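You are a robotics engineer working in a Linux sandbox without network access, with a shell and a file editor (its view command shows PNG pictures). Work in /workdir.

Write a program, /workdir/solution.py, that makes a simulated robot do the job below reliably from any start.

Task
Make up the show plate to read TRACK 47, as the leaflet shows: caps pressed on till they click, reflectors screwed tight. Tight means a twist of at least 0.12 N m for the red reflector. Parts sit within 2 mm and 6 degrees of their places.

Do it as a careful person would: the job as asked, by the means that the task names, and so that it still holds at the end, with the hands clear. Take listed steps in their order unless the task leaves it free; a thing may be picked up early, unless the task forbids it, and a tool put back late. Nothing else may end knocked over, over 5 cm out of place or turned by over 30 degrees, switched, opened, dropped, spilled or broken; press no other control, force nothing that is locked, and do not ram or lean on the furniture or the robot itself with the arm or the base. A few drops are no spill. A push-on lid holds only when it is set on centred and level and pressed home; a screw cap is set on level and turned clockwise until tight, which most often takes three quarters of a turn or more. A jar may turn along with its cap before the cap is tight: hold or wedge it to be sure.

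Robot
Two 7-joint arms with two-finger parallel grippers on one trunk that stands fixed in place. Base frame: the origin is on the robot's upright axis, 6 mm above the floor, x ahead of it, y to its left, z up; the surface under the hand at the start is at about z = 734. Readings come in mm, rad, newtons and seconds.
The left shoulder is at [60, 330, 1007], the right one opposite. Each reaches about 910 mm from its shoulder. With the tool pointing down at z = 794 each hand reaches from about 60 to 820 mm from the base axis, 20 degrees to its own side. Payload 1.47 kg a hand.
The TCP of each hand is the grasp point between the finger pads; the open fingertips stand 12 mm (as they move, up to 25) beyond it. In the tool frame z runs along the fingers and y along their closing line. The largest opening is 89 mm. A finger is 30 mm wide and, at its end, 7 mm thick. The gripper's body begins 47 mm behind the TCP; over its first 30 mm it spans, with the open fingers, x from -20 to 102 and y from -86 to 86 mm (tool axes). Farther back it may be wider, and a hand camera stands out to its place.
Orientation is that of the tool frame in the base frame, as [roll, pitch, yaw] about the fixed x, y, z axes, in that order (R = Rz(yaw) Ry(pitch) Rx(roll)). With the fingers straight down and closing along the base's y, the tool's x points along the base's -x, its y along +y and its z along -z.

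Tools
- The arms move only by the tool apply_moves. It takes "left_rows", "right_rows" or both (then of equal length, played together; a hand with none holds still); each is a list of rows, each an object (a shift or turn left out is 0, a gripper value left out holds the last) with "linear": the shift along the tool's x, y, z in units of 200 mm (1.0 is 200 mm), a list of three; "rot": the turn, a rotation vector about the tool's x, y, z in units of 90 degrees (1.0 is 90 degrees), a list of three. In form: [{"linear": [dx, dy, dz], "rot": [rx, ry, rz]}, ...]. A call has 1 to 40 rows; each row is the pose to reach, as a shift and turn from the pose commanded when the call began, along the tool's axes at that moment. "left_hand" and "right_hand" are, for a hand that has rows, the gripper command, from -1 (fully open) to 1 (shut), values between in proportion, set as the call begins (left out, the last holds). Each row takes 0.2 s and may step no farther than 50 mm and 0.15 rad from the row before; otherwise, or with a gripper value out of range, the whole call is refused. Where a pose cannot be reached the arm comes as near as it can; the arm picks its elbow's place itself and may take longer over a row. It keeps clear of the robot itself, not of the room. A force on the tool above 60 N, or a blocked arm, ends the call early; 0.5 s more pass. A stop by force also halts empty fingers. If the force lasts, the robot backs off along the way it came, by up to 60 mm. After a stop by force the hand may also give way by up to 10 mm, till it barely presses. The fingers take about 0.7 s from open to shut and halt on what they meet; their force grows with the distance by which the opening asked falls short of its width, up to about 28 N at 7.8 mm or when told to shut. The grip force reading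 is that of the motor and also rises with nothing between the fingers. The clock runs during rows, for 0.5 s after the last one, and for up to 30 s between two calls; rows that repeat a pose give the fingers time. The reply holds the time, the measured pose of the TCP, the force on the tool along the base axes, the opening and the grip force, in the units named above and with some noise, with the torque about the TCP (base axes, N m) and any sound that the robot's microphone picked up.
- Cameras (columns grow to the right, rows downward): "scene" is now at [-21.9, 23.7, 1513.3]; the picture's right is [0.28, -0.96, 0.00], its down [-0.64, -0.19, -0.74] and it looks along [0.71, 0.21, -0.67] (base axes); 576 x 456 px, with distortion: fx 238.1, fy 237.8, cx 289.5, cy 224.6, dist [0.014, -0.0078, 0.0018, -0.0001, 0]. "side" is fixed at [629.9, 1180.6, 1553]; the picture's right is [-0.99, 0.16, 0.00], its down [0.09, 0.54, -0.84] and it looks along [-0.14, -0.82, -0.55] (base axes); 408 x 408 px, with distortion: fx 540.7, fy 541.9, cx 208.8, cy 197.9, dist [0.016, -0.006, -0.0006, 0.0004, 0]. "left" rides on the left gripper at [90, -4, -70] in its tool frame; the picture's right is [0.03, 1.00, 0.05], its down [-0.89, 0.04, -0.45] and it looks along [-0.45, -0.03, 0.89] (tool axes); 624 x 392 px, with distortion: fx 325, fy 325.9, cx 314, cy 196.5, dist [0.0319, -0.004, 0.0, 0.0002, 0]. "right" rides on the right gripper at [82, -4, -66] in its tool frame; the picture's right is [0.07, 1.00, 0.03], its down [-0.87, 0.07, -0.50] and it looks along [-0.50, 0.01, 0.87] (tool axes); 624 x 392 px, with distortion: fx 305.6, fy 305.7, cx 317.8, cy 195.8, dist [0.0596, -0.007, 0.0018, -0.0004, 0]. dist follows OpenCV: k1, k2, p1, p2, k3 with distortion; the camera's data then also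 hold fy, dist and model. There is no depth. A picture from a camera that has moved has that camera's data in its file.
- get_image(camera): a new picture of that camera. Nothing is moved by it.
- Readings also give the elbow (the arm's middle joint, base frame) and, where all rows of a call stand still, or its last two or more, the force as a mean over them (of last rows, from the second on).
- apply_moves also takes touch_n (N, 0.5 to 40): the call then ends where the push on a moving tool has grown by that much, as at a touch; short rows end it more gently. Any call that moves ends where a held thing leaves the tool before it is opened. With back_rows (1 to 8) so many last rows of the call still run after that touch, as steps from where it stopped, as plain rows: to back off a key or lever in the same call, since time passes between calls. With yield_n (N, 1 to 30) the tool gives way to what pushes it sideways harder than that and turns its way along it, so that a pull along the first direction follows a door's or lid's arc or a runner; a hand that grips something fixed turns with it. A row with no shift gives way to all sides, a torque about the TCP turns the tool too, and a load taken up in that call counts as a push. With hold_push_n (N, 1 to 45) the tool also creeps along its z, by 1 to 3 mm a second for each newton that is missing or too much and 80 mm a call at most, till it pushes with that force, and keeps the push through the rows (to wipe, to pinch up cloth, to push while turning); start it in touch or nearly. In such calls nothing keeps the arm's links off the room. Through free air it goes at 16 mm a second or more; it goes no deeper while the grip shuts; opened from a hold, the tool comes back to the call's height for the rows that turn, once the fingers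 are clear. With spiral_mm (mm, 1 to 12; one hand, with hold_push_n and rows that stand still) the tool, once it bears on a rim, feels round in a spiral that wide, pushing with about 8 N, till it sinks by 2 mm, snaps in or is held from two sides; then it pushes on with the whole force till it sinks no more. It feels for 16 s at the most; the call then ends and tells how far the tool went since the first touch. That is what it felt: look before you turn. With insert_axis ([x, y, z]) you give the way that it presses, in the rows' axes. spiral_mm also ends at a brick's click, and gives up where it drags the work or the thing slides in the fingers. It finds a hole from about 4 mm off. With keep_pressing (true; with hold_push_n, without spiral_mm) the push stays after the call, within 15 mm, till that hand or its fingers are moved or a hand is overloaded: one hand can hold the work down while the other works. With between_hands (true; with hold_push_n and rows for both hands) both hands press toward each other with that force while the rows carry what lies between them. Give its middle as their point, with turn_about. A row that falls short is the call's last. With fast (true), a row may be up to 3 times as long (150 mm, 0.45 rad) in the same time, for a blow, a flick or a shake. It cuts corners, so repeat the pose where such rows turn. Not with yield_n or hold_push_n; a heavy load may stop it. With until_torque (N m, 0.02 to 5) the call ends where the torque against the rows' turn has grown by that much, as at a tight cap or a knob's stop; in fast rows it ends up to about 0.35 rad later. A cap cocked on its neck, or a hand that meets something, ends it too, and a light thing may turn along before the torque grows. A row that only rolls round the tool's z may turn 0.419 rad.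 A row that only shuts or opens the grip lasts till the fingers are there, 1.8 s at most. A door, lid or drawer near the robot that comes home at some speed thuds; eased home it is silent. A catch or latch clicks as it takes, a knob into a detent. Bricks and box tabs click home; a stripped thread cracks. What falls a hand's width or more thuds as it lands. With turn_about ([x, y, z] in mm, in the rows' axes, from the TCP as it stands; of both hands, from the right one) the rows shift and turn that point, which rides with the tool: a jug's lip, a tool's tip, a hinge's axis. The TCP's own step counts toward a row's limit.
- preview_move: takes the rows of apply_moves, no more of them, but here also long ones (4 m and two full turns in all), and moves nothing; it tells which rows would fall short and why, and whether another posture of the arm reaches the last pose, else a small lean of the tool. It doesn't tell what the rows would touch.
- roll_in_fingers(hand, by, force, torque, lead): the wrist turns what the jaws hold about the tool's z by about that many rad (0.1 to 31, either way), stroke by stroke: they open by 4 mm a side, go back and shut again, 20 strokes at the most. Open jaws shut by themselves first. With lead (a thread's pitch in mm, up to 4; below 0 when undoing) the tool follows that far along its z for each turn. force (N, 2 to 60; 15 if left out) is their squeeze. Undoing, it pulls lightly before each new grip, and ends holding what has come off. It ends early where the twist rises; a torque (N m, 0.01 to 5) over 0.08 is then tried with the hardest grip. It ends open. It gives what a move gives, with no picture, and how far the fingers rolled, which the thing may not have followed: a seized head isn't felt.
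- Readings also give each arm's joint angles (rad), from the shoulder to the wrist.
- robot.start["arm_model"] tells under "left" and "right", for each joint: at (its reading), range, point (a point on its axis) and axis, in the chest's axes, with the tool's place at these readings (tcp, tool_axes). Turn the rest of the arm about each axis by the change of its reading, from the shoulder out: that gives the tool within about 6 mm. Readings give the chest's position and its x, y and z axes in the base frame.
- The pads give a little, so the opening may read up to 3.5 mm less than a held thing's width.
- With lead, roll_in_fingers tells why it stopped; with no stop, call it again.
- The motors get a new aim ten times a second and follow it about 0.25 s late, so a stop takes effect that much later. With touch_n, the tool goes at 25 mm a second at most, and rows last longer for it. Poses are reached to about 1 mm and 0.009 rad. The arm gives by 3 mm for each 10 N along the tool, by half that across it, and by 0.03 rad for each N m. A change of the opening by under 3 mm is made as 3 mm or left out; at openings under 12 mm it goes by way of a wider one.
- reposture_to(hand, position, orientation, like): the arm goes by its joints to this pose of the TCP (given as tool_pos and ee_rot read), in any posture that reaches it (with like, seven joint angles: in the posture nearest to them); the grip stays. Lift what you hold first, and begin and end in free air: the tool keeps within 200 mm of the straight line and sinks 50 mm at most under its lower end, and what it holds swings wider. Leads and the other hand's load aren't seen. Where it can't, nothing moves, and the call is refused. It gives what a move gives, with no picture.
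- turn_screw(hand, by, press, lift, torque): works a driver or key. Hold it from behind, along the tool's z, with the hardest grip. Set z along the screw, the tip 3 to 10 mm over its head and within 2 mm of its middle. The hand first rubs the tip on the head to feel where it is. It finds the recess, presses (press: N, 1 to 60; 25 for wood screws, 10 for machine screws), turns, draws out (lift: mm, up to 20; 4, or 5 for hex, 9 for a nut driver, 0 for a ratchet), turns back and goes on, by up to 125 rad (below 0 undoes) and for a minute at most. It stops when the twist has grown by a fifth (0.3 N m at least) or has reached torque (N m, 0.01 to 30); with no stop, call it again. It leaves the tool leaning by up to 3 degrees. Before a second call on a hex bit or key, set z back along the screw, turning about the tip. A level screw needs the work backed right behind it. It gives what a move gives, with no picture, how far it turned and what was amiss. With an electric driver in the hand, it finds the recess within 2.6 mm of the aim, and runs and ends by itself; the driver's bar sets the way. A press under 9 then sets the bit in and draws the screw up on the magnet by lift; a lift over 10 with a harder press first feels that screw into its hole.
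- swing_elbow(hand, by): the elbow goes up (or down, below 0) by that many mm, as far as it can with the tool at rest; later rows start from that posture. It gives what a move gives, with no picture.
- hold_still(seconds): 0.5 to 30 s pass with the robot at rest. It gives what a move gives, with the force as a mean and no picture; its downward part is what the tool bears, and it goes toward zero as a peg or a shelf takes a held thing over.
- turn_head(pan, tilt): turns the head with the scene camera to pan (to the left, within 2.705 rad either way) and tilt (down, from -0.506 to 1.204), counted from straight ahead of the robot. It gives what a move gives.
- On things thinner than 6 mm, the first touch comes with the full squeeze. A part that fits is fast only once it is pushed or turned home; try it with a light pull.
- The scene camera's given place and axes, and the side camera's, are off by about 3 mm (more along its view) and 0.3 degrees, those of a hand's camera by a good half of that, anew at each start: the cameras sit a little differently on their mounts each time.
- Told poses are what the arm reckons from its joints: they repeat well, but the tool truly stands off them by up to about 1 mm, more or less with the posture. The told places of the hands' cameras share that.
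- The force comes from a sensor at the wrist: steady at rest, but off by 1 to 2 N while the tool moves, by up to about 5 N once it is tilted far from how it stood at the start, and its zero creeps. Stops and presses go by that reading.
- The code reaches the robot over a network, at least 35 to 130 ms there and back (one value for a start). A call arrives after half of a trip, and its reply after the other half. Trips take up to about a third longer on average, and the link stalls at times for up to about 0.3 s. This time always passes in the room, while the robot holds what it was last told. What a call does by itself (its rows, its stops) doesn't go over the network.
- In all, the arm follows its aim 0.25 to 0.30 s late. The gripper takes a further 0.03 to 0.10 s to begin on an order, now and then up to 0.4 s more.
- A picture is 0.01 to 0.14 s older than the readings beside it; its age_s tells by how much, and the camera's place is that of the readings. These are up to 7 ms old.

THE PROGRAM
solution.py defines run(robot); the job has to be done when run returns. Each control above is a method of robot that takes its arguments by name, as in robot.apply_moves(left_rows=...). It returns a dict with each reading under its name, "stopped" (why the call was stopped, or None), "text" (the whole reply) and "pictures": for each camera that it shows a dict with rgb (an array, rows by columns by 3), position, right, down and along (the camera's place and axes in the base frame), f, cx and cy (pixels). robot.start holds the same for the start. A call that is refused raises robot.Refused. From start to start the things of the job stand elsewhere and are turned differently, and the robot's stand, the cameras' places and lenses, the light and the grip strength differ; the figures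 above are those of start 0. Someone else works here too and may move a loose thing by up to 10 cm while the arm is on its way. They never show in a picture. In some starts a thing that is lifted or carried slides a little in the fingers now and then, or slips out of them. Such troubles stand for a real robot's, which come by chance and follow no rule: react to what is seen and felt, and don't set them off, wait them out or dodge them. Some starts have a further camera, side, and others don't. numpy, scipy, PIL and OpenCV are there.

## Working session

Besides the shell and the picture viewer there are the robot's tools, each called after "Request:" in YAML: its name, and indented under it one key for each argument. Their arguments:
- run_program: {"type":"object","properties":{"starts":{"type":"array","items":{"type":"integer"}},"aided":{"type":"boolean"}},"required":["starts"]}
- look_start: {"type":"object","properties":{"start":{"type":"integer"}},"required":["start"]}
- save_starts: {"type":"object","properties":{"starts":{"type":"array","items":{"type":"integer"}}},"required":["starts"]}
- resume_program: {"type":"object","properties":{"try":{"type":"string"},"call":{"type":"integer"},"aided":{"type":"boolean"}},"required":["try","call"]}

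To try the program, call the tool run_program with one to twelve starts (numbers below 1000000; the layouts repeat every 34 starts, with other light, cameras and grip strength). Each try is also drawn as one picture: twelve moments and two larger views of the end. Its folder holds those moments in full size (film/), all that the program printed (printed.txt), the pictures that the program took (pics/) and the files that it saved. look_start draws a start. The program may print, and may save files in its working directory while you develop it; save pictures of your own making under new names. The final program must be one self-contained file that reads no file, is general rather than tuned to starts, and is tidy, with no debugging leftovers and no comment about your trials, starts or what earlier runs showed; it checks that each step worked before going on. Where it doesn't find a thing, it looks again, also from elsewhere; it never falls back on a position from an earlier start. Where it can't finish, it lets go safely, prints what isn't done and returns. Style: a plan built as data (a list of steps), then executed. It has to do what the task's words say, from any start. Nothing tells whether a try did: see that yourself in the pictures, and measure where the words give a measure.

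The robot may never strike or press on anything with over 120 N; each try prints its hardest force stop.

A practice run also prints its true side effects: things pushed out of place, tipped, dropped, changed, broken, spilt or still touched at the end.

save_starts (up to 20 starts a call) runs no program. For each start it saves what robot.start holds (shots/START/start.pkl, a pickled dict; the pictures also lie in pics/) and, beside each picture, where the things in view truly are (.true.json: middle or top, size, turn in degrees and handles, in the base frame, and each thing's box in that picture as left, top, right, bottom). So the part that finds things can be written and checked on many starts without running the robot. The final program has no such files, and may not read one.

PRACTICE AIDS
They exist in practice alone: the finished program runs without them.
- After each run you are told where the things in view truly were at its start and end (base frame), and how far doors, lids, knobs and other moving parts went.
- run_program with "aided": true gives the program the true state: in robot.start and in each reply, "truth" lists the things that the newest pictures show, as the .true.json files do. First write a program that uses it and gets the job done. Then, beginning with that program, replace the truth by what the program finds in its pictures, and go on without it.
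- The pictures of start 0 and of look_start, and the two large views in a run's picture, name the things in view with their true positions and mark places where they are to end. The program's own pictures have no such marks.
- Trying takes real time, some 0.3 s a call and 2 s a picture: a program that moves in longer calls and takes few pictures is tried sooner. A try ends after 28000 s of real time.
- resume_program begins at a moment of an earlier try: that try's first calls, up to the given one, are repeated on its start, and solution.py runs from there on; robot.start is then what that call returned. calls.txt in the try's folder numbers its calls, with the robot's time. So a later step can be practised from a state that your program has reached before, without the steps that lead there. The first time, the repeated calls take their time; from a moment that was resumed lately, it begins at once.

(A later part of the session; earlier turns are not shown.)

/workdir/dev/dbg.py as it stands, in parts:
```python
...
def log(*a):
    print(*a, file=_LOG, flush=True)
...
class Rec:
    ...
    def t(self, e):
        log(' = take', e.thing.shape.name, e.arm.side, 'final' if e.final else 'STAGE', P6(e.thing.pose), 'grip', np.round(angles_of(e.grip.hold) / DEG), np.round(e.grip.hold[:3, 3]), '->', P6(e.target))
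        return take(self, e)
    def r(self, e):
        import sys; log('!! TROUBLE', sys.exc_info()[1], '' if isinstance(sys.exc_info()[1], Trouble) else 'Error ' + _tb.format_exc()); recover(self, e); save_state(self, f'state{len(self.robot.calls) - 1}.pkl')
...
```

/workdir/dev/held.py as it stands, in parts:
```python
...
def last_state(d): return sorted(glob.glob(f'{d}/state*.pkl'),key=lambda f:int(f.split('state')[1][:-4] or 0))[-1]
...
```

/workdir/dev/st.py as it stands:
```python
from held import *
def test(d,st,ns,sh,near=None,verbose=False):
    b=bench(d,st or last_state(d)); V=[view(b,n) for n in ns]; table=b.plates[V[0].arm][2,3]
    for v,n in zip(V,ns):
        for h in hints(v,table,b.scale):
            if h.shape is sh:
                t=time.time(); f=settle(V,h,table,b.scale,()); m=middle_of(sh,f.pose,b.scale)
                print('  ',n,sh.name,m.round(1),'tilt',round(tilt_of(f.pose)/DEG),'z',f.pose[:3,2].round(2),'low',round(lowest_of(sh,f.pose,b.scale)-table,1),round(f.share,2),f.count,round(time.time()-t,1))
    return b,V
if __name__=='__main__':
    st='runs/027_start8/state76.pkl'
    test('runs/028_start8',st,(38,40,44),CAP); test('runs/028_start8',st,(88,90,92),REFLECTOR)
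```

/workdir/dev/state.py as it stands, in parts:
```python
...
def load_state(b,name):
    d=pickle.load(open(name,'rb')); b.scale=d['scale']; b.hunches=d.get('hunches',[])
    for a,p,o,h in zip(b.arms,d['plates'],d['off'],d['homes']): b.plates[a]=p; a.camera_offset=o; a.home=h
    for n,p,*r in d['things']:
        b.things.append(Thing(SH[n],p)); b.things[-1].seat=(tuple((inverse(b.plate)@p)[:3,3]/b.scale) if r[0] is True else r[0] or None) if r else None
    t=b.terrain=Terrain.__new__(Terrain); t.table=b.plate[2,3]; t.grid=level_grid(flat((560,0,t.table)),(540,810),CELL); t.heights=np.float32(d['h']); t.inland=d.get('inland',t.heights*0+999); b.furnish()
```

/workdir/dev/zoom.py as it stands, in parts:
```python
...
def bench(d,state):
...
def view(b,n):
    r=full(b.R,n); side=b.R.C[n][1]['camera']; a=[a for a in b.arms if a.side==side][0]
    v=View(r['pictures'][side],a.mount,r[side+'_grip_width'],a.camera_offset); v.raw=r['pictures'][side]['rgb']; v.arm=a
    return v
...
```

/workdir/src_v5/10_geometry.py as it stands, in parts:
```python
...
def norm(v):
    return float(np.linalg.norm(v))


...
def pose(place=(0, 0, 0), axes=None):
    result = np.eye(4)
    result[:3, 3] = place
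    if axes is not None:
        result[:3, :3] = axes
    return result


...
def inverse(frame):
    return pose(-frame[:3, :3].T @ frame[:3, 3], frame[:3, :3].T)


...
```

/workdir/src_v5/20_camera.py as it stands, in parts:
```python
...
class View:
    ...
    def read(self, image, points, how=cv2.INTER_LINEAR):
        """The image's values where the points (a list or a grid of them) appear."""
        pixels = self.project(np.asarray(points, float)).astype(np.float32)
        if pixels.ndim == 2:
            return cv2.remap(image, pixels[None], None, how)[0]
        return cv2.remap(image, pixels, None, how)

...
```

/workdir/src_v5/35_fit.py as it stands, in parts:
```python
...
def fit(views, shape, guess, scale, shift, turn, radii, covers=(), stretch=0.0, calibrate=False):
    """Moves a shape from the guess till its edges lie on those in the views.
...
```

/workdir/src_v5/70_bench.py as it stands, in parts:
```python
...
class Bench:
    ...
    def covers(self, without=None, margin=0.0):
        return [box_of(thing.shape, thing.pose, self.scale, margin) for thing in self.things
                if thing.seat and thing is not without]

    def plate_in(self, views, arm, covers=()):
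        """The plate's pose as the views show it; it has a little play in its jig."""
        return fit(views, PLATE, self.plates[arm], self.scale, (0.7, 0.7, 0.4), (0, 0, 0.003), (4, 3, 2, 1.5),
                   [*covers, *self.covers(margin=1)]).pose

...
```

View /workdir/dev/z27.png

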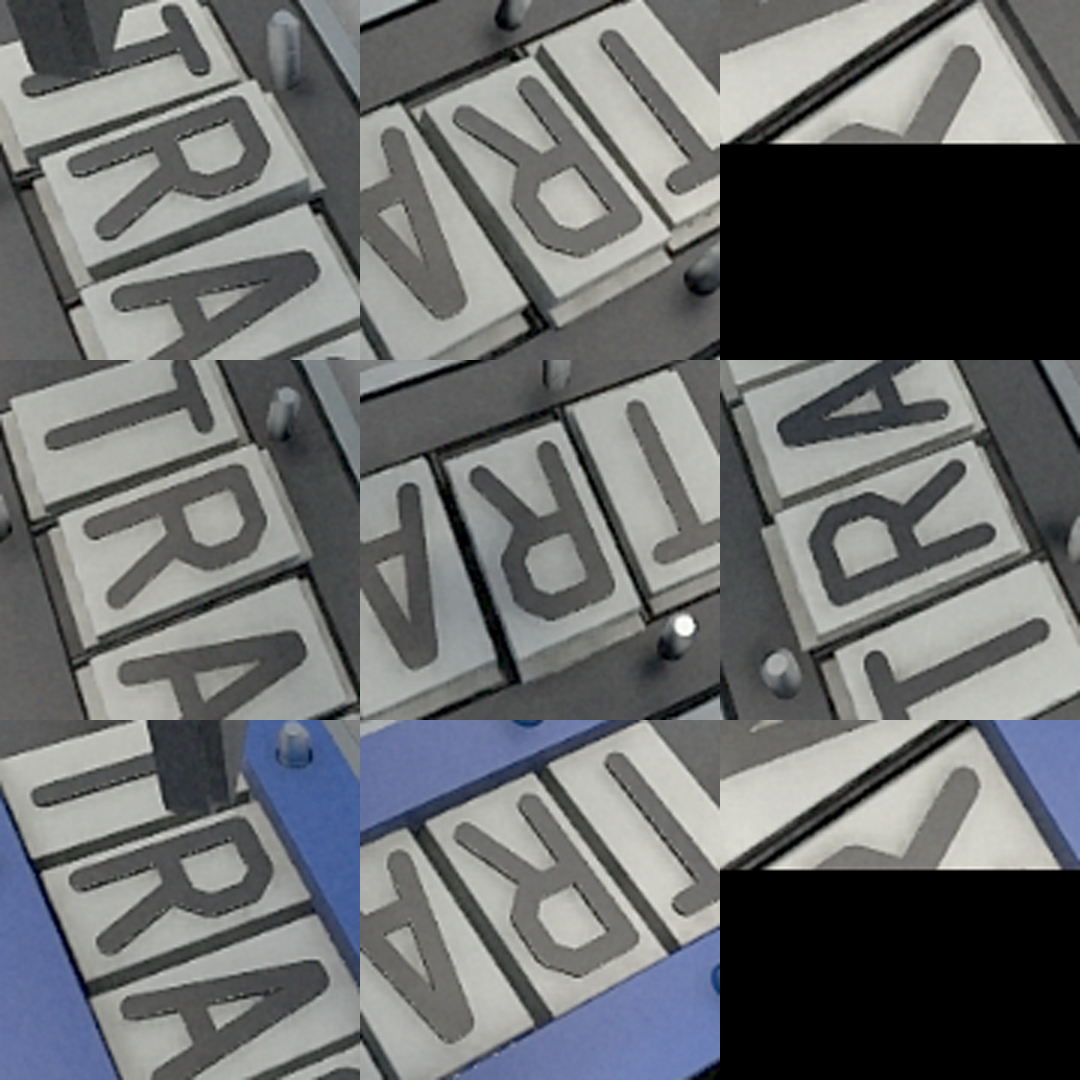

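```bash
cd /workdir && cat src/70_bench.py src/80_plan.py
```

```text
# ---------------------------------------------------------------- getting about the table

CARRY_HEIGHT = 42.0


class Thing:
    """A part of the kit, where it was last seen, and its seat on the plate once it is mounted."""

    def __init__(self, shape, frame):
        self.shape, self.pose, self.seat = shape, frame, None


class Bench:
    """The arms, what they know about the table, and how they move over it."""

    def __init__(self, robot):
        self.robot = robot
        self.arms = [Arm(robot, side) for side in ("left", "right")]
        self.plates, self.scale = {}, 1.0
        self.things, self.hunches, self.terrain = [], [], None

    @property
    def plate(self):
        return self.plates[self.arms[0]]

    def furnish(self, without=None):
        """Tells the terrain about the plate and the parts."""
        def block(x, y, half_x, half_y, top):
            return Box(self.plate, self.scale * np.array([x - half_x, y - half_y, 0]),
                       self.scale * np.array([x + half_x, y + half_y, top]))

        self.terrain.furnish(
            [block(0, 0, *JIG_HALF, 3.4), block(0, 0, PLATE_HALF[0] + 7, PLATE_HALF[1] + 7, LEDGE)]
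            + [block(x, y, 2.5, 2.5, PIN_TOP) for x in (-PIN_X, PIN_X) for y in (-PIN_Y, PIN_Y)]
            + [block(x, 0, 7, 7, STUD_TOP) for x in (-STUD_X, STUD_X)]
            + [box_of(thing.shape, thing.pose, self.scale) for thing in self.things if thing is not without])

    def route(self, arm, goal, outline):
        """Tool poses that lead to the goal within the arm's reach and clear of things; else None."""
        need = min(8, *(self.terrain.clearance([end], outline) - 3 for end in (arm.aim, goal)))
        detours = sorted(itertools.product(((0, 0), (-70, 0), (-170, 0), (-60, -90), (-60, 90)), repeat=2), key=norm)
        for lean, detour, lift, long_way in itertools.product((1, 0), detours, (0, 40, 120), (False, True)):
            first, last = (pose(end[:3, 3] + (*aside, lift), tool_axes(*angles_of(end) * (1, lean, lean)))
                           for end, aside in zip((arm.aim, goal), detour))
            poses = between(arm.aim, first, 25) + between(first, last, 25, long_way) + between(last, goal, 25)
            if (all(arm.joints_for(tool, slack=True) is not None for tool in poses[1:])
                    and self.terrain.clearance(poses, outline) >= need):
                return poses
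        return None

    def travel(self, arm, goal, opening=None, load=None):
        """Takes the hand to the goal, by feel if the way is tight; load is the outline of what it holds."""
        outline = np.vstack([hand_outline(width) for width in (arm.opening, opening) if width is not None]
                            + ([] if load is None else [load]))
        poses = self.route(arm, goal, outline)
        if poses is None:
            raise Trouble(f"the {arm.side} hand finds no free way")
        arm.cruise(poses, opening, **({"touch_n": 10} if self.terrain.clearance(poses, outline) < 0 else {}))

    def widen_home(self, arm):
        """Swings the arm's resting place outward, as far as there is ample room."""
        for degrees in range(45, 0, -5):
            about_shoulder = flat(arm.shoulder, -arm.sign * degrees * DEG) @ pose(-arm.shoulder)
            if self.terrain.clearance([about_shoulder @ arm.home], hand_outline(WIDEST)) > 120:
                arm.home = about_shoulder @ arm.home
                return

    def park(self, arm):
        if not arm.parked:
            self.furnish()
            self.travel(arm, arm.home)

    def give_way_to(self, arm):
        for other in self.arms:
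            if other is not arm:
                self.park(other)

    def viewpoint(self, arm, place, height, turn):
        """A free tool pose at the height from which the camera has the place in view; else None."""
        bearing = arm.bearing(place)
        axes, inward = tool_axes(bearing + math.pi + turn), spin(UP * bearing) @ (-1, 0, 0)
        tool = pose(place + UP * height - axes[:, 0] * (arm.mount[0, 3] - 0.3 * (height + 70)), axes)
        for step in range(18):
            lean = np.clip(step - 3, 0, 6)
            swing = pose(place, spin(np.cross(UP, inward) * lean * 4 * DEG)) @ pose(-place)
            goal = shifted(swing @ tool, inward * 15 * (step - lean))
            if arm.joints_for(goal) is not None and self.terrain.clearance([goal], hand_outline(WIDEST)) > 12:
                return goal
        return None

    def views_of(self, place, height):
        """Pictures of a place from several sides, and the arm that took them."""
        arm = min(self.arms, key=lambda arm: norm(place[:2] - arm.shoulder[:2]) + 150 * arm.parked)
        self.give_way_to(arm)
        self.furnish()
        views = []
        for turn in (1.55, 0, -1.55):
            goal = self.viewpoint(arm, np.array([*place[:2], self.terrain.table]), height, arm.sign * turn)
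            if goal is not None:
                with contextlib.suppress(Trouble):
                    self.travel(arm, goal)
                    views.append(arm.look())
        return arm, views

    def overview(self, arm, turn):
        """Pictures of the arm's half of the table, from well above all that stands on it."""
        views = []
        for x, out, yaw, pitch in ((480, 240, 25, 0), (470, 70, 90, -17), (660, 70, 90, -17), (650, 120, 5, 0),
                                   (690, 300, 25, -5), (690, 300, 90, -5), (470, 190, 160, 0), (500, 300, 90, 0)):
            goal = pose((x, -arm.sign * out, arm.home[2, 3]), tool_axes(-arm.sign * (yaw + turn) * DEG, pitch * DEG))
            arm.cruise(between(arm.aim, goal, 40))
            views.append(arm.look())
        return views

    def grounded(self, tool, opening):
        return shifted(tool, UP * (self.terrain.table - sole(tool, opening)))

    def touch_table(self, arm, goal):
        """Lowers the fingertips to what lies under the goal; tells its height."""
        arm.feel(self.grounded(goal, arm.opening), 5, 8)
        return sole(arm.tool, arm.opening)

    def calibrate(self, arm, views):
        """Measures the plate and the camera's seat in the arm's own reckoning; adds to its views."""
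        self.give_way_to(arm)
        for turn, height in ((2.3, 150), (1.55, 70), (0.5, 150), (-0.4, 70), (-1.55, 70), (-2.3, 150)):
            goal = self.viewpoint(arm, self.plate[:3, 3], height, arm.sign * turn)
            if goal is not None:
                self.travel(arm, goal)
                views.append(arm.look())
        places = [carry(self.plate, (x, y, CARRY_HEIGHT + 25)) for y in range(-80, -260, -20) for x in (0, -40, 40)]
        goals = [pose(place, tool_axes(-arm.sign * 90 * DEG)) for place in places]
        goal = max(goals, key=lambda tool: min(15, self.terrain.clearance(
            [shifted(tool, -UP * CARRY_HEIGHT)], hand_outline(20))))
        self.travel(arm, goal, 20)
        table = self.touch_table(arm, goal)
        arm.move(goal)
        guess = shifted(self.plate, UP * (table - self.plate[2, 3]))
        found = max((fit(views, PLATE, guess @ flat((0, 0, 0), turn), self.scale, (5, 5, 0), (0.002, 0.002, 0.02),
                         (9, 7, 5, 3, 2, 1.5, 1.5), stretch=0.02, calibrate=True) for turn in (0, math.pi)),
                    key=lambda result: result.share)
        if found.share < 0.35:
            raise Trouble(f"the {arm.side} camera can't make out the plate")
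        self.plates[arm], arm.camera_offset = found.pose, found.offset
        for view in views:
            view.correct(found.offset)
        return found.scale

    def map_table(self, views):
        self.terrain = Terrain(views, self.plate[2, 3], [arm.shoulder for arm in self.arms])
        self.terrain.level(box_of(PLATE, self.plate, self.scale, 8))
        for thing in self.things:
            self.terrain.level(box_of(thing.shape, thing.pose, self.scale, 12))
        self.furnish()

    def survey(self):
        """Finds the plate, the parts and the free room between them."""
        for arm in self.arms:
            arm.reposture(arm.home)
        views = {arm: [] for arm in self.arms}
        for turn in (0, 40):
            for arm in self.arms:
                views[arm] += self.overview(arm, turn)
            found = find_plate(sum(views.values(), []), TABLE_NEAR)
            if found:
                break
        else:
            raise Trouble("the back plate is nowhere to be seen")
        self.plates, self.scale = dict.fromkeys(self.arms, found.pose), found.scale
        self.map_table(sum(views.values(), []))
        for arm in self.arms:
            self.widen_home(arm)
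        self.scale = float(np.mean([self.calibrate(arm, views[arm]) for arm in self.arms[::-1]]))
        views = sum(views.values(), [])
        self.map_table(views)
        self.things = [Thing(shape, frame) for shape, frame in find_parts(views, self.plate[2, 3], self.scale)
                       if self.terrain.room_at(frame[:3, 3]) > -45]
        self.map_table(views)
        self.terrain.carve_slopes(views)

    def loose(self, shape):
        return [thing for thing in self.things if thing.shape is shape and not thing.seat]

    def missing(self, shape):
        return sum(thing.shape is shape for thing in self.things) < shape.count

    def covers(self, without=None, margin=0.0):
        return [box_of(thing.shape, thing.pose, self.scale, margin) for thing in self.things
                if thing.seat and thing is not without]

    def plate_in(self, views, arm, covers=()):
        """The plate's pose as the views show it; it has a little play in its jig."""
        return fit(views, PLATE, self.plates[arm], self.scale, (0.7, 0.7, 0.4), (0, 0, 0.003), (4, 3, 2, 1.5),
                   [*covers, *self.covers(margin=1)]).pose

    def forget(self, thing, *near):
        """Notes that a thing has to be found anew, near the given poses or where it was last seen."""
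        self.things.remove(thing)
        self.hunches = [frame[:3, 3] for frame in near if apart(frame, thing.pose) > 50] + [thing.pose[:3, 3]]

    def note(self, shape, frame):
        self.things.append(Thing(shape, frame))
        if not self.terrain.bare_at(frame[:3, 3]):
            self.terrain.level(box_of(shape, frame, self.scale, 10))

    def is_new(self, shape, frame):
        """Whether a part at the frame would be on or near the bare table, and none of the known ones."""
        place = middle_of(shape, frame, self.scale)
        return (lowest_of(shape, frame, self.scale) > self.terrain.table - 6
                and self.terrain.bare_at(level_grid(flat(place), (25, 25), 5)).any()
                and all(norm(middle_of(thing.shape, thing.pose, self.scale) - place) > 9 for thing in self.things))

    def credit(self, shape, found):
        """The evidence for a part; other things may mimic a blank one, or a round one off the open table."""
        if shape.kind == "tile" and tilt_of(found.pose) > TIPPED:
            return 2 * evidence(found, 0.75)
        in_open = (self.terrain.room_at(middle_of(shape, found.pose, self.scale)) > 12
                   and lowest_of(shape, found.pose, self.scale) < self.terrain.table + 3)
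        return evidence(found) if in_open else evidence(found, {"cap": 0.65, "reflector": 0.55}.get(shape.kind, 0.45))

    def look_about(self, place, shape):
        """Notes the upright parts around a place, and missing ones of a shape however they lie.

        Tells the places where one was only glimpsed.
        """
        arm, views = self.views_of(place, 150)
        table = self.plates[arm][2, 3]
        for other, frame in find_parts(views, table, self.scale):
            if apart(frame, pose(place)) < 200 and not covers_middle(PLATE, self.plate, frame):
                self.things = [thing for thing in self.things
                               if thing.shape is other is shape or not covers_middle(other, frame, thing.pose)]
                if other is not shape:
                    self.note(other, frame)
        known = [box_of(shape, thing.pose, self.scale, 1.5) for thing in self.things if thing.shape is shape]
        fits = [settle(views, hint, table, self.scale, self.covers()) for view in views
                for hint in hints(view, table, self.scale, known)
                if hint.shape is shape and norm((view.eye + hint.sight - place)[:2]) < 200]
        glimpses = []
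        for found in sorted(fits, key=lambda found: -self.credit(shape, found)):
            frame = self.plate @ inverse(self.plates[arm]) @ found.pose
            if self.missing(shape) and self.is_new(shape, frame):
                if self.credit(shape, found) > 30 and sum(view.shows([frame[:3, 3]])[0] for view in views) > 1:
                    self.note(shape, frame)
                elif self.credit(shape, found) > 15:
                    glimpses.append(frame[:3, 3])
        return glimpses

    def seek(self, shape):
        """The loose parts of a shape; a missing one is looked for where it was lost, then all over."""
        hunches, self.hunches = self.hunches or [self.plate[:3, 3]], []
        places = carry(self.plate, list(itertools.product(range(-400, 401, 160), (-170, 0, 150), [0])))
        for place in hunches + sorted(places, key=lambda place: norm(place - hunches[0])):
            glimpses = self.look_about(place, shape) if self.missing(shape) else []
            if glimpses and self.missing(shape):
                self.look_about(glimpses[0], shape)
        if not self.loose(shape):
            raise Trouble(f"no {shape.name} is to be seen")
        return self.loose(shape)
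# ---------------------------------------------------------------- the plan

Step = namedtuple("Step", "title action details")

SIDES, ROWS = {"left": -1, "right": 1}, {"top": 1, "bottom": -1}
PLAN = [
    Step("find the plate and the parts", Job.survey, ()),
    *(Step(f"lay tile {sign} in its pocket", Job.mount, (TILES[sign], (x, 0, FLOOR), Job.lay))
      for sign, x in POCKETS.items()),
    Step("check the tiles", Job.inspect, ("tile",)),
    *(Step(f"lay the {row} clamp rail over its pins", Job.mount, (RAIL, (0, y * PIN_Y, LEDGE), Job.lay))
      for row, y in ROWS.items()),
    Step("check the rails", Job.inspect, ("rail",)),
    *(Step(f"press the {row} {side} cap on", Job.mount, (CAP, (x * PIN_X, y * PIN_Y, CAP_SEAT), Job.press_on))
      for side, x in SIDES.items() for row, y in ROWS.items()),
    *(Step(f"screw the {side} reflector tight", Job.mount, (REFLECTOR, (x * STUD_X, 0, BOSS), Job.screw_on))
      for side, x in SIDES.items()),
]


def run(robot):
    job, steps = Job(robot), list(PLAN)
    try:
        while steps:
            steps[0].action(job, *steps[0].details)
            del steps[0]
        print("Done: the plate reads TRACK 47.")
    except Exception as trouble:
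        print(f"Stopped, since {trouble}. Not done: {'; '.join(step.title for step in steps)}.")
    for arm in job.arms:
        with contextlib.suppress(Trouble, robot.Refused):
            job.park(arm)
```

```bash
cd /workdir; cat > dev/t28.py <<'P'
import re,glob,numpy as np,collections,sys
R=collections.defaultdict(list)
for d in sorted(sum((glob.glob(f'runs/{r}_*') for r in sys.argv[1:]),[])):
    ins=False
    for l in open(d+'/log.txt'):
        if l.startswith('=='): ins='inspect' in l
        m=re.match(r'  fit\[lies_right\] (\w+)( \w)? share ([\d.]+)/(\d+) d \[(.*?)\] \[(.*?)\]',l)
        if m:
            k=m.group(1); t=np.array(m.group(5).split(),float); a=np.radians(np.array(m.group(6).split(),float))
            hx,hy=(12.65,24.4) if k=='tile' else (103.4,9.1)
            R[k,'inspect' if ins else 'lay'].append((np.linalg.norm(t[:2]),np.linalg.norm(t),t[2],t[2]+abs(a[0])*hy+abs(a[1])*hx,float(m.group(3)),d[5:]+str(m.group(2))))
for k,v in sorted(R.items()):
    print(k,len(v))
    for i,n in enumerate(('xy','3d','z','corner')):
        x=np.array([r[i] for r in v]); o=np.argsort(-x)[:4]
        print('  ',n.ljust(6),np.percentile(x,(50,90,99)).round(2),[(round(float(x[j]),2),v[j][5]) for j in o])
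    print('   share min',sorted(r[4] for r in v)[:5])
P
python3 dev/t28.py 048 049 050 051 052; grep -n "sits_at" src/*.py; grep -n "def settle" -A40 src/40_search.py
```

```text
('rail', 'inspect') 106
   xy     [0.61 1.02 1.53] [(1.97, '052_start658090None'), (1.54, '051_start463255None'), (1.41, '048_start134None'), (1.35, '049_start241089None')]
   3d     [0.84 1.28 1.87] [(2.23, '052_start658090None'), (1.88, '048_start134None'), (1.65, '050_start756226None'), (1.55, '051_start463255None')]
   z      [-0.44 -0.12  1.01] [(1.08, '052_start370750None'), (1.05, '052_start658090None'), (0.34, '049_start3001None'), (0.28, '048_start217None')]
   corner [-0.09  0.45  1.58] [(2.34, '052_start370750None'), (1.59, '052_start658090None'), (1.49, '049_start3001None'), (1.14, '050_start601772None')]
   share min [0.57, 0.69, 0.7, 0.7, 0.71]
('rail', 'lay') 107
   xy     [0.89 1.3  1.52] [(1.68, '050_start770457None'), (1.52, '049_start971864None'), (1.49, '049_start862914None'), (1.49, '050_start229190None')]
   3d     [1.21 1.67 2.07] [(2.76, '049_start973003None'), (2.07, '052_start384703None'), (1.98, '049_start350440None'), (1.97, '048_start205None')]
   z      [0.69 1.36 1.85] [(2.75, '049_start973003None'), (1.86, '049_start350440None'), (1.68, '048_start205None'), (1.61, '049_start234375None')]
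   corner [1.71 2.7  3.89] [(5.58, '049_start973003None'), (3.91, '049_start350440None'), (3.61, '049_start234375None'), (3.2, '052_start280547None')]
   share min [0.79, 0.8, 0.8, 0.82, 0.82]
('tile', 'inspect') 371
   xy     [0.56 1.2  2.16] [(2.39, '050_start333895 R'), (2.27, '052_start865103 R'), (2.2, '052_start384703 C'), (2.18, '052_start384703 T')]
   3d     [0.79 1.43 2.26] [(2.97, '052_start865103 R'), (2.7, '050_start333895 R'), (2.39, '052_start384703 T'), (2.3, '052_start384703 C')]
   z      [0.21 0.9  1.36] [(1.91, '052_start865103 R'), (1.61, '051_start163356 A'), (1.56, '049_start186500 T'), (1.44, '049_start973003 R')]
   corner [0.45 1.15 1.66] [(2.91, '052_start865103 R'), (1.94, '049_start186500 T'), (1.7, '049_start973003 A'), (1.67, '051_start163356 A')]
   share min [0.72, 0.72, 0.74, 0.75, 0.75]
('tile', 'lay') 372
   xy     [0.41 0.71 1.03] [(2.3, '052_start865103 R'), (2.11, '052_start865103 R'), (1.11, '051_start294923 A'), (1.06, '050_start203411 T')]
   3d     [0.51 0.81 1.09] [(2.45, '052_start865103 R'), (2.32, '052_start865103 R'), (1.33, '050_start333895 R'), (1.12, '051_start294923 A')]
   z      [0.12 0.46 0.84] [(1.16, '050_start333895 R'), (1.04, '048_start205 R'), (0.97, '052_start865103 R'), (0.85, '052_start865103 R')]
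   corner [0.25 0.61 1.02] [(1.65, '052_start865103 R'), (1.55, '052_start865103 R'), (1.29, '050_start333895 R'), (1.19, '048_start205 R')]
   share min [0.65, 0.66, 0.66, 0.67, 0.67]
src/30_kit.py:170:def sits_at(shape, frame, place, slack):
src/75_job.py:84:            return sits_at(thing.shape, thing.pose, place, 2.6)
src/75_job.py:243:        return found.share > 0.25 and sits_at(thing.shape, found.pose, place, slack)
217:def settle(views, hint, table, scale, covers):
218-    """The fit of a hinted part that may lie on any of its faces, or on other things."""
219-    shape, radii, fits = hint.shape, (7, 5, 3, 2, 1.5), []
220-    for tilt in hint.tilts:
221-        turns = [0] if shape.period or tilt % 180 == 0 else np.arange(12) * 30 * DEG
222-        for turn, slide in itertools.product(turns, (0, -10, 10, -20, 20) if shape is RAIL else [0]):
223-            guesses = [guess_from(hint, table + rise, scale, tilt * DEG, turn, slide) for rise in (0, 9, 18, 27)]
224-            likelihood = 0.85 if tilt else 1.0
225-            fits.append((likelihood, fit_level(views, shape, guesses[0], scale, 3, 0.8, 0.3, radii, covers)))
226-            for guess in guesses:
227-                propped = fit(views, shape, guess, scale, 4, 0.3, (9, *radii), covers)
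228-                raised = (middle_of(shape, propped.pose, scale) - middle_of(shape, guesses[0], scale))[2]
229-                if (abs(raised) + np.abs(propped.pose - guess)[2, :3] @ (*shape.half, shape.height / 2) > 2.6
230-                        and (0 in hint.tilts or tilt_of(propped.pose) > TIPPED)):
231-                    fits.append((0.8 * likelihood, propped))
232-    found = max(fits, key=lambda entry: entry[0] * evidence(entry[1]))[1]
233-    found = judged_singly(views, shape, found, 1, (3, 1.5), covers)
234-    if shape.period:
235-        return found
236-    level = flat(found.pose[:3, 3], math.atan2(found.pose[0, 2], -found.pose[1, 2]))
237-    return found._replace(pose=level @ pose(axes=spin((tilt_of(found.pose), 0, 0))))
```

```bash
cd /workdir && grep -h "gap\[insert\]" runs/04[89]_*/log.txt runs/05[012]_*/log.txt | awk '{k=$2; b=int($3+100)-100; c[k" "b]++} END{for(i in c) print i, c[i]}' | sort -k1,1 -k2,2n | tr '\n' ';'; echo; grep -l "gap\[mount\]" runs/04[89]_*/log.txt runs/05[012]_*/log.txt; grep -B8 -A8 "gap\[mount\]" runs/04[89]_*/log.txt runs/05[01]_*/log.txt | grep "found\|gap\[mount\|lies_right" | cut -c1-190; cat src/50_arm.py
```

```text
cap 0 7;cap 1 165;cap 2 40;cap 5 2;cap 7 4;cap 8 79;rail -1 4;rail 0 52;rail 1 48;rail 2 2;rail 4 1;rail 5 2;rail 8 6;reflector 2 2;reflector 3 62;reflector 4 42;tile -1 12;tile 0 283;tile 1 68;tile 2 6;tile 3 33;tile 4 27;tile 6 1;tile 7 4;
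runs/049_start186500/log.txt
runs/052_start865103/log.txt
runs/049_start186500/log.txt- = found [('tile R', '[617.15 -41.67 752.8 ] [  0.    0.  -88.5]')] glimpses []
runs/049_start186500/log.txt:  gap[mount] tile -0.11
runs/049_start186500/log.txt-  fit[lies_right] tile R share 0.88/233 d [ 0.1  -0.16  0.37] [-0.2  0.2 -0.2] at [617.2 -41.7 751.6] s0.9994 
# ---------------------------------------------------------------- the arms

UPPER_ARM, UPPER_BEND = 297.7, 10.16 * DEG
FOREARM, FOREARM_BEND = 351.2, 12.75 * DEG
WRIST_ASIDE, WRIST_BEHIND = 76.0, 247.0
WIDEST = 88.8
BEARING = 1.7
TABLE_NEAR = 740.0


class Trouble(Exception):
    """Something didn't go as planned."""


def tool_axes(yaw, pitch=0.0, roll=0.0):
    """Fingers down and the camera looking towards yaw; pitch swings the fingertips that way."""
    return spin(UP * yaw) @ spin((0, -pitch, 0)) @ spin((roll, 0, 0)) @ np.diag([-1.0, 1.0, -1.0])


def angles_of(tool):
    """The yaw, pitch and roll that give the tool's axes."""
    return Rotation.from_matrix(tool[:3, :3] @ tool_axes(0)).as_euler("ZYX") * (1, -1, 1)


def backed(tool, by):
    return tool @ pose((0, 0, -by))


def between(start, goal, pace, long_way=False):
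    """Evenly spaced tool poses on the straight way, without the start."""
    shift, angles = goal[:3, 3] - start[:3, 3], angles_of(start)
    turn = wrap(angles_of(goal) - angles)
    if long_way:
        turn[0] -= math.copysign(2 * math.pi, turn[0])
    count = max(1, math.ceil(max(norm(shift) / pace, norm(turn) / 0.11)))
    return [pose(start[:3, 3] + shift * k / count, tool_axes(*angles + turn * k / count))
            for k in range(1, count + 1)]


class Arm:
    """One arm with its gripper and camera."""

    def __init__(self, robot, side):
        self.robot, self.side = robot, side
        self.sign = 1 if side == "right" else -1
        self.reply = robot.start
        self.aim, self.adrift, self.held, self.sounds = self.tool, True, None, ""
        self.model = {name: np.array(robot.start["arm_model"][side][name], float)
                      for name in ("at", "range", "axis", "point", "tcp")}
        self.chest = pose(robot.start["chest position"])
        self.shoulder = carry(self.chest, self.model["point"][0])
        self.home = pose((500, -self.sign * 300, TABLE_NEAR + 270), tool_axes(-self.sign * 90 * DEG))
        self.camera_offset = np.zeros(6)
        picture = robot.start["pictures"].get(side) or robot.get_image(camera=side)["pictures"][side]
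        self.mount = inverse(self.tool) @ View(picture, np.eye(4), WIDEST, self.camera_offset).told

    def reading(self, name):
        return np.array(self.reply[f"{self.side}_{name}"], float)

    @property
    def tool(self):
        return pose(self.reading("tool_pos"), Rotation.from_euler("xyz", self.reading("ee_rot")).as_matrix())

    @property
    def opening(self):
        return float(self.reading("grip_width"))

    @property
    def joints(self):
        return self.reading("joint angles")

    @property
    def force(self):
        return self.reading("force")

    @property
    def clicked(self):
        return "snap" in self.sounds or "click" in self.sounds

    @property
    def parked(self):
        return norm(self.aim[:3, 3] - self.home[:3, 3]) < 10

    def call(self, control, aim, **arguments):
        """Uses a control that is to bring the tool to the aim; tells whether it got there."""
        self.reply = getattr(self.robot, control)(**arguments)
        self.sounds += str(self.reply.get("heard", ""))
        arrived = False
        if "row's line" in self.reply["text"]:
            self.aim = min(between(self.aim, aim, 0.1), key=lambda tool: norm(tool - self.tool))
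        elif (aim is None or self.reply["stopped"] or apart(aim, self.tool) > 8 + 0.3 * norm(self.force)
              or any(words in self.reply["text"] for words in ("out of reach", "the measured one"))):
            self.aim = self.tool
        else:
            self.aim, arrived = aim, True
        self.adrift = not arrived or (self.adrift and control != "reposture_to")
        if self.held and (self.opening < self.held - 2.2 or "left the tool" in self.reply["text"]):
            self.held = None
            raise Trouble(f"the part slipped from the {self.side} hand")
        return arrived

    def look(self):
        picture = self.robot.get_image(camera=self.side)["pictures"][self.side]
        return View(picture, self.mount, self.opening, self.camera_offset)

    def bearing(self, place):
        return math.atan2(place[1] - self.shoulder[1], place[0] - self.shoulder[0])

    def joints_for(self, tool, slack=False):
        """The joint angles for a tool pose with the elbow upright, or None if out of reach.

        Goals are planned without slack, so that they can still be corrected.
        """
        stretch, last_joint = (645, 2.95) if slack else (639, 2.8)
        along = tool[:3, 2]
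        hub = tool[:3, 3] - WRIST_BEHIND * along - self.shoulder
        forearm = np.array([hub[0], hub[1], 0.0])
        for _ in range(3):
            aside = forearm - along * (forearm @ along)
            aside /= norm(aside) + 1e-9
            wrist = hub - WRIST_ASIDE * aside
            span, out = norm(wrist), norm(wrist[:2])
            if not 170 < span < stretch:
                return None
            upper = math.atan2(out, wrist[2]) - math.acos(
                (UPPER_ARM ** 2 + span ** 2 - FOREARM ** 2) / (2 * UPPER_ARM * span))
            lower = FOREARM_BEND + math.atan2(out - UPPER_ARM * math.sin(upper),
                                              wrist[2] - UPPER_ARM * math.cos(upper))
            ahead = np.array([wrist[0], wrist[1], 0.0]) / out
            forearm = ahead * math.sin(lower) + UP * math.cos(lower)
        under = ahead * math.cos(lower) - UP * math.sin(lower)
        twist = math.atan2(along[1] * ahead[0] - along[0] * ahead[1], along @ under)
        bend = math.acos(np.clip(forearm @ along, -1, 1))
        last = math.atan2(-aside @ tool[:3, 1], aside @ tool[:3, 0])
        if abs(last) > last_joint or abs(twist) > 1.3 or bend < 0.2:
            return None
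        return np.array([self.sign * math.atan2(wrist[1], wrist[0]), upper - UPPER_BEND, 0.0,
                         lower - upper + UPPER_BEND, self.sign * twist, bend, self.sign * last])

    def kinematics(self, joints):
        """The Jacobian (in m and rad) and the elbow's place at the joint angles."""
        frame, axes, points = self.chest, [], []
        for turn, axis, point in zip(joints - self.model["at"], self.model["axis"], self.model["point"]):
            axes.append(frame[:3, :3] @ axis)
            points.append(carry(frame, point))
            frame = frame @ pose(point, spin(axis * turn)) @ pose(-point)
        return np.c_[np.cross(axes, carry(frame, self.model["tcp"]) - points) / 1000, axes].T, points[3]

    def postures(self, tool):
        """Joint angles for a tool pose with the elbow about upright, from the innermost outward."""
        upright = self.joints_for(tool, slack=True)
        if upright is None:
            return []
        swing = np.linalg.svd(self.kinematics(upright)[0])[2][-1]
        return sorted((upright + swing * amount for amount in (-0.5, -0.25, 0, 0.25, 0.5)),
                      key=lambda joints: -self.sign * self.kinematics(joints)[1][1])

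    def tidy_rows(self, joints, poses):
        """How many of the poses the arm can follow before its elbow strays outward or far inward."""
        for count, (start, end) in enumerate(zip([self.aim] + poses, poses)):
            step = np.r_[(end - start)[:3, 3] / 1000, spin_of(end[:3, :3] @ start[:3, :3].T)]
            joints = joints + np.linalg.pinv(self.kinematics(joints)[0]) @ step
            bound = min(self.sign * self.shoulder[1], self.sign * (0.7 * self.shoulder[1] + 0.3 * end[1, 3]))
            if (self.sign * self.kinematics(joints)[1][1] < bound - 12 or abs(joints[2]) > 0.7
                    or abs(joints[6]) > self.model["range"][6, 1] - 0.03):
                return count
        return len(poses)

    def reposture(self, goal, ahead=()):
        """Goes to a pose in free air by the joints, into the best posture for the poses ahead."""
        postures = self.postures(goal)
        if postures:
            with contextlib.suppress(self.robot.Refused):
                self.call("reposture_to", goal, hand=self.side, position=goal[:3, 3].tolist(),
                          orientation=Rotation.from_matrix(goal[:3, :3]).as_euler("xyz").tolist(),
                          like=max(postures, key=lambda joints: self.tidy_rows(joints, list(ahead))).tolist())

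    def follow(self, poses, opening=None, **options):
        """Plays the poses as rows; tells whether the tool got to the last one."""
        if opening is not None:
            options[f"{self.side}_hand"] = float(np.clip(1 - 2 * opening / WIDEST, -1, 1))
        for first in range(0, len(poses), 40):
            batch = poses[first:first + 40]
            options[f"{self.side}_rows"] = [
                {"linear": (step[:3, 3] / 200).tolist(), "rot": (spin_of(step[:3, :3]) / (90 * DEG)).tolist()}
                for step in inverse(self.aim) @ np.array(batch)]
            if not self.call("apply_moves", batch[-1], **options):
                return False
        return True

    def cruise(self, poses, opening=None, **options):
        """Follows a long way in stretches; the elbow drifts on the way, so it is brought back in."""
        while poses:
            if self.adrift or self.tidy_rows(self.joints, poses[:4]) < len(poses[:4]):
                self.reposture(self.aim, poses)
            count = max(3, self.tidy_rows(self.joints, poses))
            if not self.follow(poses[:count], opening, **options):
                raise Trouble(f"the {self.side} hand was held up: {self.reply['stopped'] or 'out of reach'}")
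            poses = poses[count:]

    def move(self, goal, pace=30.0, rest=1, **options):
        return self.follow(between(self.aim, goal, pace) + [goal] * rest, **options)

    def feel(self, goal, near, beyond):
        """Sinks to the goal, creeping from near above it, till it bears lightly on something.

        Tells how far above the goal that is.
        """
        idle = self.force[2]
        for depth, pace in [(-near, 5)] + [(beyond, 1)] * 4:
            if self.aim[2, 3] > goal[2, 3] - depth + 1:
                if not self.move(shifted(goal, -UP * depth), pace, rest=int(pace == 1), touch_n=2.5):
                    self.move(shifted(self.aim, -UP * BEARING))
                    if self.force[2] - idle > 1.2:
                        break
        return self.tool[2, 3] - goal[2, 3]

    def ease(self):
        self.move(shifted(self.aim, UP * BEARING), rest=0)

    def set_fingers(self, opening):
        self.held = None
        self.follow([self.aim] * 3, opening)

    def grasp(self, width):
        self.set_fingers(width - 4)
        if abs(self.opening - width) > 2:
            raise Trouble(f"the {self.side} fingers shut to {self.opening:.0f} mm, not {width:.0f}")
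        self.held = self.opening

    def press_till_click(self, limit):
        """Presses down ever harder, giving way sideways, and comes back; tells whether it clicked."""
        start, idle = self.aim, self.force
        for _ in range(30):
            load = self.force - idle
            if self.clicked or load[2] > limit or not self.move(shifted(self.aim, (*0.12 * load[:2], -2.5))):
                break
        self.move(start, 10)
        return self.clicked

    def twist(self, enough):
        """Turns the tool clockwise bit by bit; tells the greatest torque (N m) that it met."""
        idle, most = self.reading("ft_torque")[2], 0.0
        for _ in range(20):
            self.move(self.aim @ flat((0, 0, 0), 0.015))
            most = max(most, self.reading("ft_torque")[2] - idle)
            if most > enough:
                break
        return most

    def screw(self, turns, torque, lead, lowest, opening):
        """Screws down what lies between the fingers and opens them around it; tells whether it met a stop."""
        start, wrist, self.held = self.aim, self.joints[6], None
        height = max(lowest, self.tool[2, 3] - turns * lead)
        self.call("roll_in_fingers", None, hand=self.side, by=2 * math.pi * turns, force=28, torque=torque,
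                  lead=max(0.1, (self.tool[2, 3] - height) / turns))
        stopped = bool(self.reply["stopped"])
        self.set_fingers(opening)
        self.move(self.aim @ flat((0, 0, 0), self.sign * (wrist - self.joints[6]) / 2), rest=0)
        self.move(pose((*self.aim[:2, 3], height), start[:3, :3]))
        return stopped
```

```bash
cd /workdir && cat > dev/t29.py <<'P'
from st import *
import sys
out=[]
for d in sorted(sum((glob.glob(f'runs/{r}_*') for r in sys.argv[2:]),[])):
    L=open(d+'/log.txt').read().split('\n')
    heads=[(i,int(l.split()[-1])) for i,l in enumerate(L) if l.startswith('== ')]
    if not heads: continue
    b=bench(d,last_state(d))
    for (i,c),(j,c2) in zip(heads,heads[1:]):
        S=L[i:j]; k=[n for n,l in enumerate(S) if 'lies_right' in l]
        if not k: continue
        pics=[int(x) for x in re.findall(r'#(\d+) pic','\n'.join(S[:k[-1]]))]
        ins='inspect' in S[0]
        b.things=[]; load_state(b,f'{d}/state{c if ins else c2}.pkl')
        V=[view(b,n) for n in (pics if ins else pics[-1:])]; arm=V[0].arm
        P=b.plate_in(V,arm)
        if ins: T=[t for t in b.things if t.seat and t.shape.kind in ('tile','rail')]
        else:
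            seat=eval(re.search(r'\(.*\)',S[0]).group(0)); T=[t for t in b.things if t.seat and np.allclose(t.seat,seat)]
        for t in T:
            place=P@pose(np.multiply(t.seat,b.scale))
            f=fit(V,t.shape,place,b.scale,1,0.03,(5,3,2,1.5),b.covers(t)); off=inverse(place)@f.pose
            out.append((d[5:],S[0].split(' call')[0][3:] if ins else 'lay',t.shape.kind,t.shape.name,off[:3,3],off[2,3]+np.abs(off[2,:2])@t.shape.half,f.share,f.count,(inverse(b.plates[arm])@P)[:3,3]))
pickle.dump(out,open(sys.argv[1],'wb'))
P
export OMP_NUM_THREADS=1 OPENBLAS_NUM_THREADS=1; (timeout 550 python3 dev/t29.py /tmp/a.pkl 048 049 050 & timeout 550 python3 dev/t29.py /tmp/b.pkl 051 052; wait)
cat > dev/t30.py <<'P'
import pickle,numpy as np,collections
O=pickle.load(open('/tmp/a.pkl','rb'))+pickle.load(open('/tmp/b.pkl','rb'))
R=collections.defaultdict(list)
for d,w,k,n,t,c,s,cnt,p in O: R[k,w].append((np.linalg.norm(t[:2]),np.linalg.norm(t),t[2],c,np.linalg.norm(p),d[9:]+' '+n[-1]))
for k,v in sorted(R.items()):
    print(k,len(v))
    for i,n in enumerate(('xy','3d','z','corner','plate')):
        x=np.array([r[i] for r in v]); o=np.argsort(-x)[:4]
        print('  ',n.ljust(6),np.percentile(x,(50,90,99)).round(2),[(round(float(x[j]),2),v[j][5]) for j in o])
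P
python3 dev/t30.py
```

```text
('rail', 'inspect rail') 106
   xy     [0.5  0.82 0.96] [(1.27, '205 l'), (0.96, '217 l'), (0.94, '234375 l'), (0.9, '185809 l')]
   3d     [0.73 1.08 1.53] [(1.56, '121396 l'), (1.55, '205 l'), (1.3, '121396 l'), (1.26, '229190 l')]
   z      [-0.46 -0.19  0.24] [(1.17, '370750 l'), (0.25, '601772 l'), (0.12, '3001 l'), (0.04, '865103 l')]
   corner [-0.13  0.33  1.19] [(2.39, '370750 l'), (1.2, '3001 l'), (0.94, '601772 l'), (0.74, '205 l')]
   plate  [0.39 0.59 0.67] [(0.67, '862914 l'), (0.67, '862914 l'), (0.65, '427985 l'), (0.65, '427985 l')]
('rail', 'lay') 106
   xy     [0.84 1.17 1.36] [(1.42, '658090 l'), (1.36, '770457 l'), (1.36, '134 l'), (1.36, '756226 l')]
   3d     [1.17 1.61 1.95] [(1.95, '205 l'), (1.95, '134 l'), (1.93, '350440 l'), (1.9, '234375 l')]
   z      [0.66 1.33 1.71] [(1.78, '350440 l'), (1.71, '234375 l'), (1.7, '384703 l'), (1.67, '205 l')]
   corner [1.7  2.67 3.24] [(3.71, '350440 l'), (3.25, '280547 l'), (3.18, '229190 l'), (3.06, '234375 l')]
   plate  [0.36 0.65 0.93] [(1.04, '163356 l'), (0.94, '585606 l'), (0.83, '672950 l'), (0.8, '333895 l')]
('tile', 'inspect rail') 371
   xy     [0.41 0.66 0.8 ] [(0.89, '865103 4'), (0.84, '914025 R'), (0.83, '3001 K'), (0.81, '601772 R')]
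   3d     [0.58 0.93 1.46] [(1.61, '601772 R'), (1.56, '601772 C'), (1.55, '601772 K'), (1.47, '601772 4')]
   z      [0.36 0.78 1.3 ] [(1.39, '601772 K'), (1.39, '601772 C'), (1.39, '601772 R'), (1.32, '601772 4')]
   corner [0.54 0.99 1.53] [(1.73, '601772 R'), (1.7, '601772 K'), (1.63, '601772 C'), (1.59, '601772 A')]
   plate  [0.39 0.59 0.67] [(0.67, '862914 A'), (0.67, '862914 T'), (0.67, '862914 C'), (0.67, '862914 4')]
('tile', 'inspect tile') 371
   xy     [0.42 0.63 1.01] [(2.27, '865103 R'), (1.17, '977110 7'), (1.16, '977110 4'), (1.1, '205 T')]
   3d     [0.63 1.03 1.59] [(2.96, '865103 R'), (1.7, '977110 4'), (1.69, '205 T'), (1.61, '186500 T')]
   z      [0.43 0.9  1.32] [(1.91, '865103 R'), (1.52, '186500 T'), (1.41, '220366 T'), (1.37, '186500 R')]
   corner [0.68 1.15 1.63] [(2.91, '865103 R'), (1.89, '186500 T'), (1.67, '186500 R'), (1.66, '220366 T')]
   plate  [0.37 0.64 0.94] [(0.94, '672950 4'), (0.94, '672950 K'), (0.94, '672950 T'), (0.94, '672950 C')]
('tile', 'lay') 372
   xy     [0.36 0.54 0.69] [(2.3, '865103 R'), (2.1, '865103 R'), (0.72, '229190 C'), (0.69, '601772 K')]
   3d     [0.5  0.74 0.93] [(2.45, '865103 R'), (2.32, '865103 R'), (0.99, '384703 4'), (0.98, '914025 7')]
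   z      [0.3  0.57 0.85] [(0.97, '865103 R'), (0.95, '914025 7'), (0.85, '427985 C'), (0.85, '865103 R')]
   corner [0.41 0.74 1.02] [(1.65, '865103 R'), (1.52, '865103 R'), (1.1, '914025 7'), (1.08, '384703 4')]
   plate  [0.4  0.68 0.89] [(0.93, '121396 T'), (0.92, '515952 A'), (0.9, '3001 4'), (0.89, '333895 7')]
```

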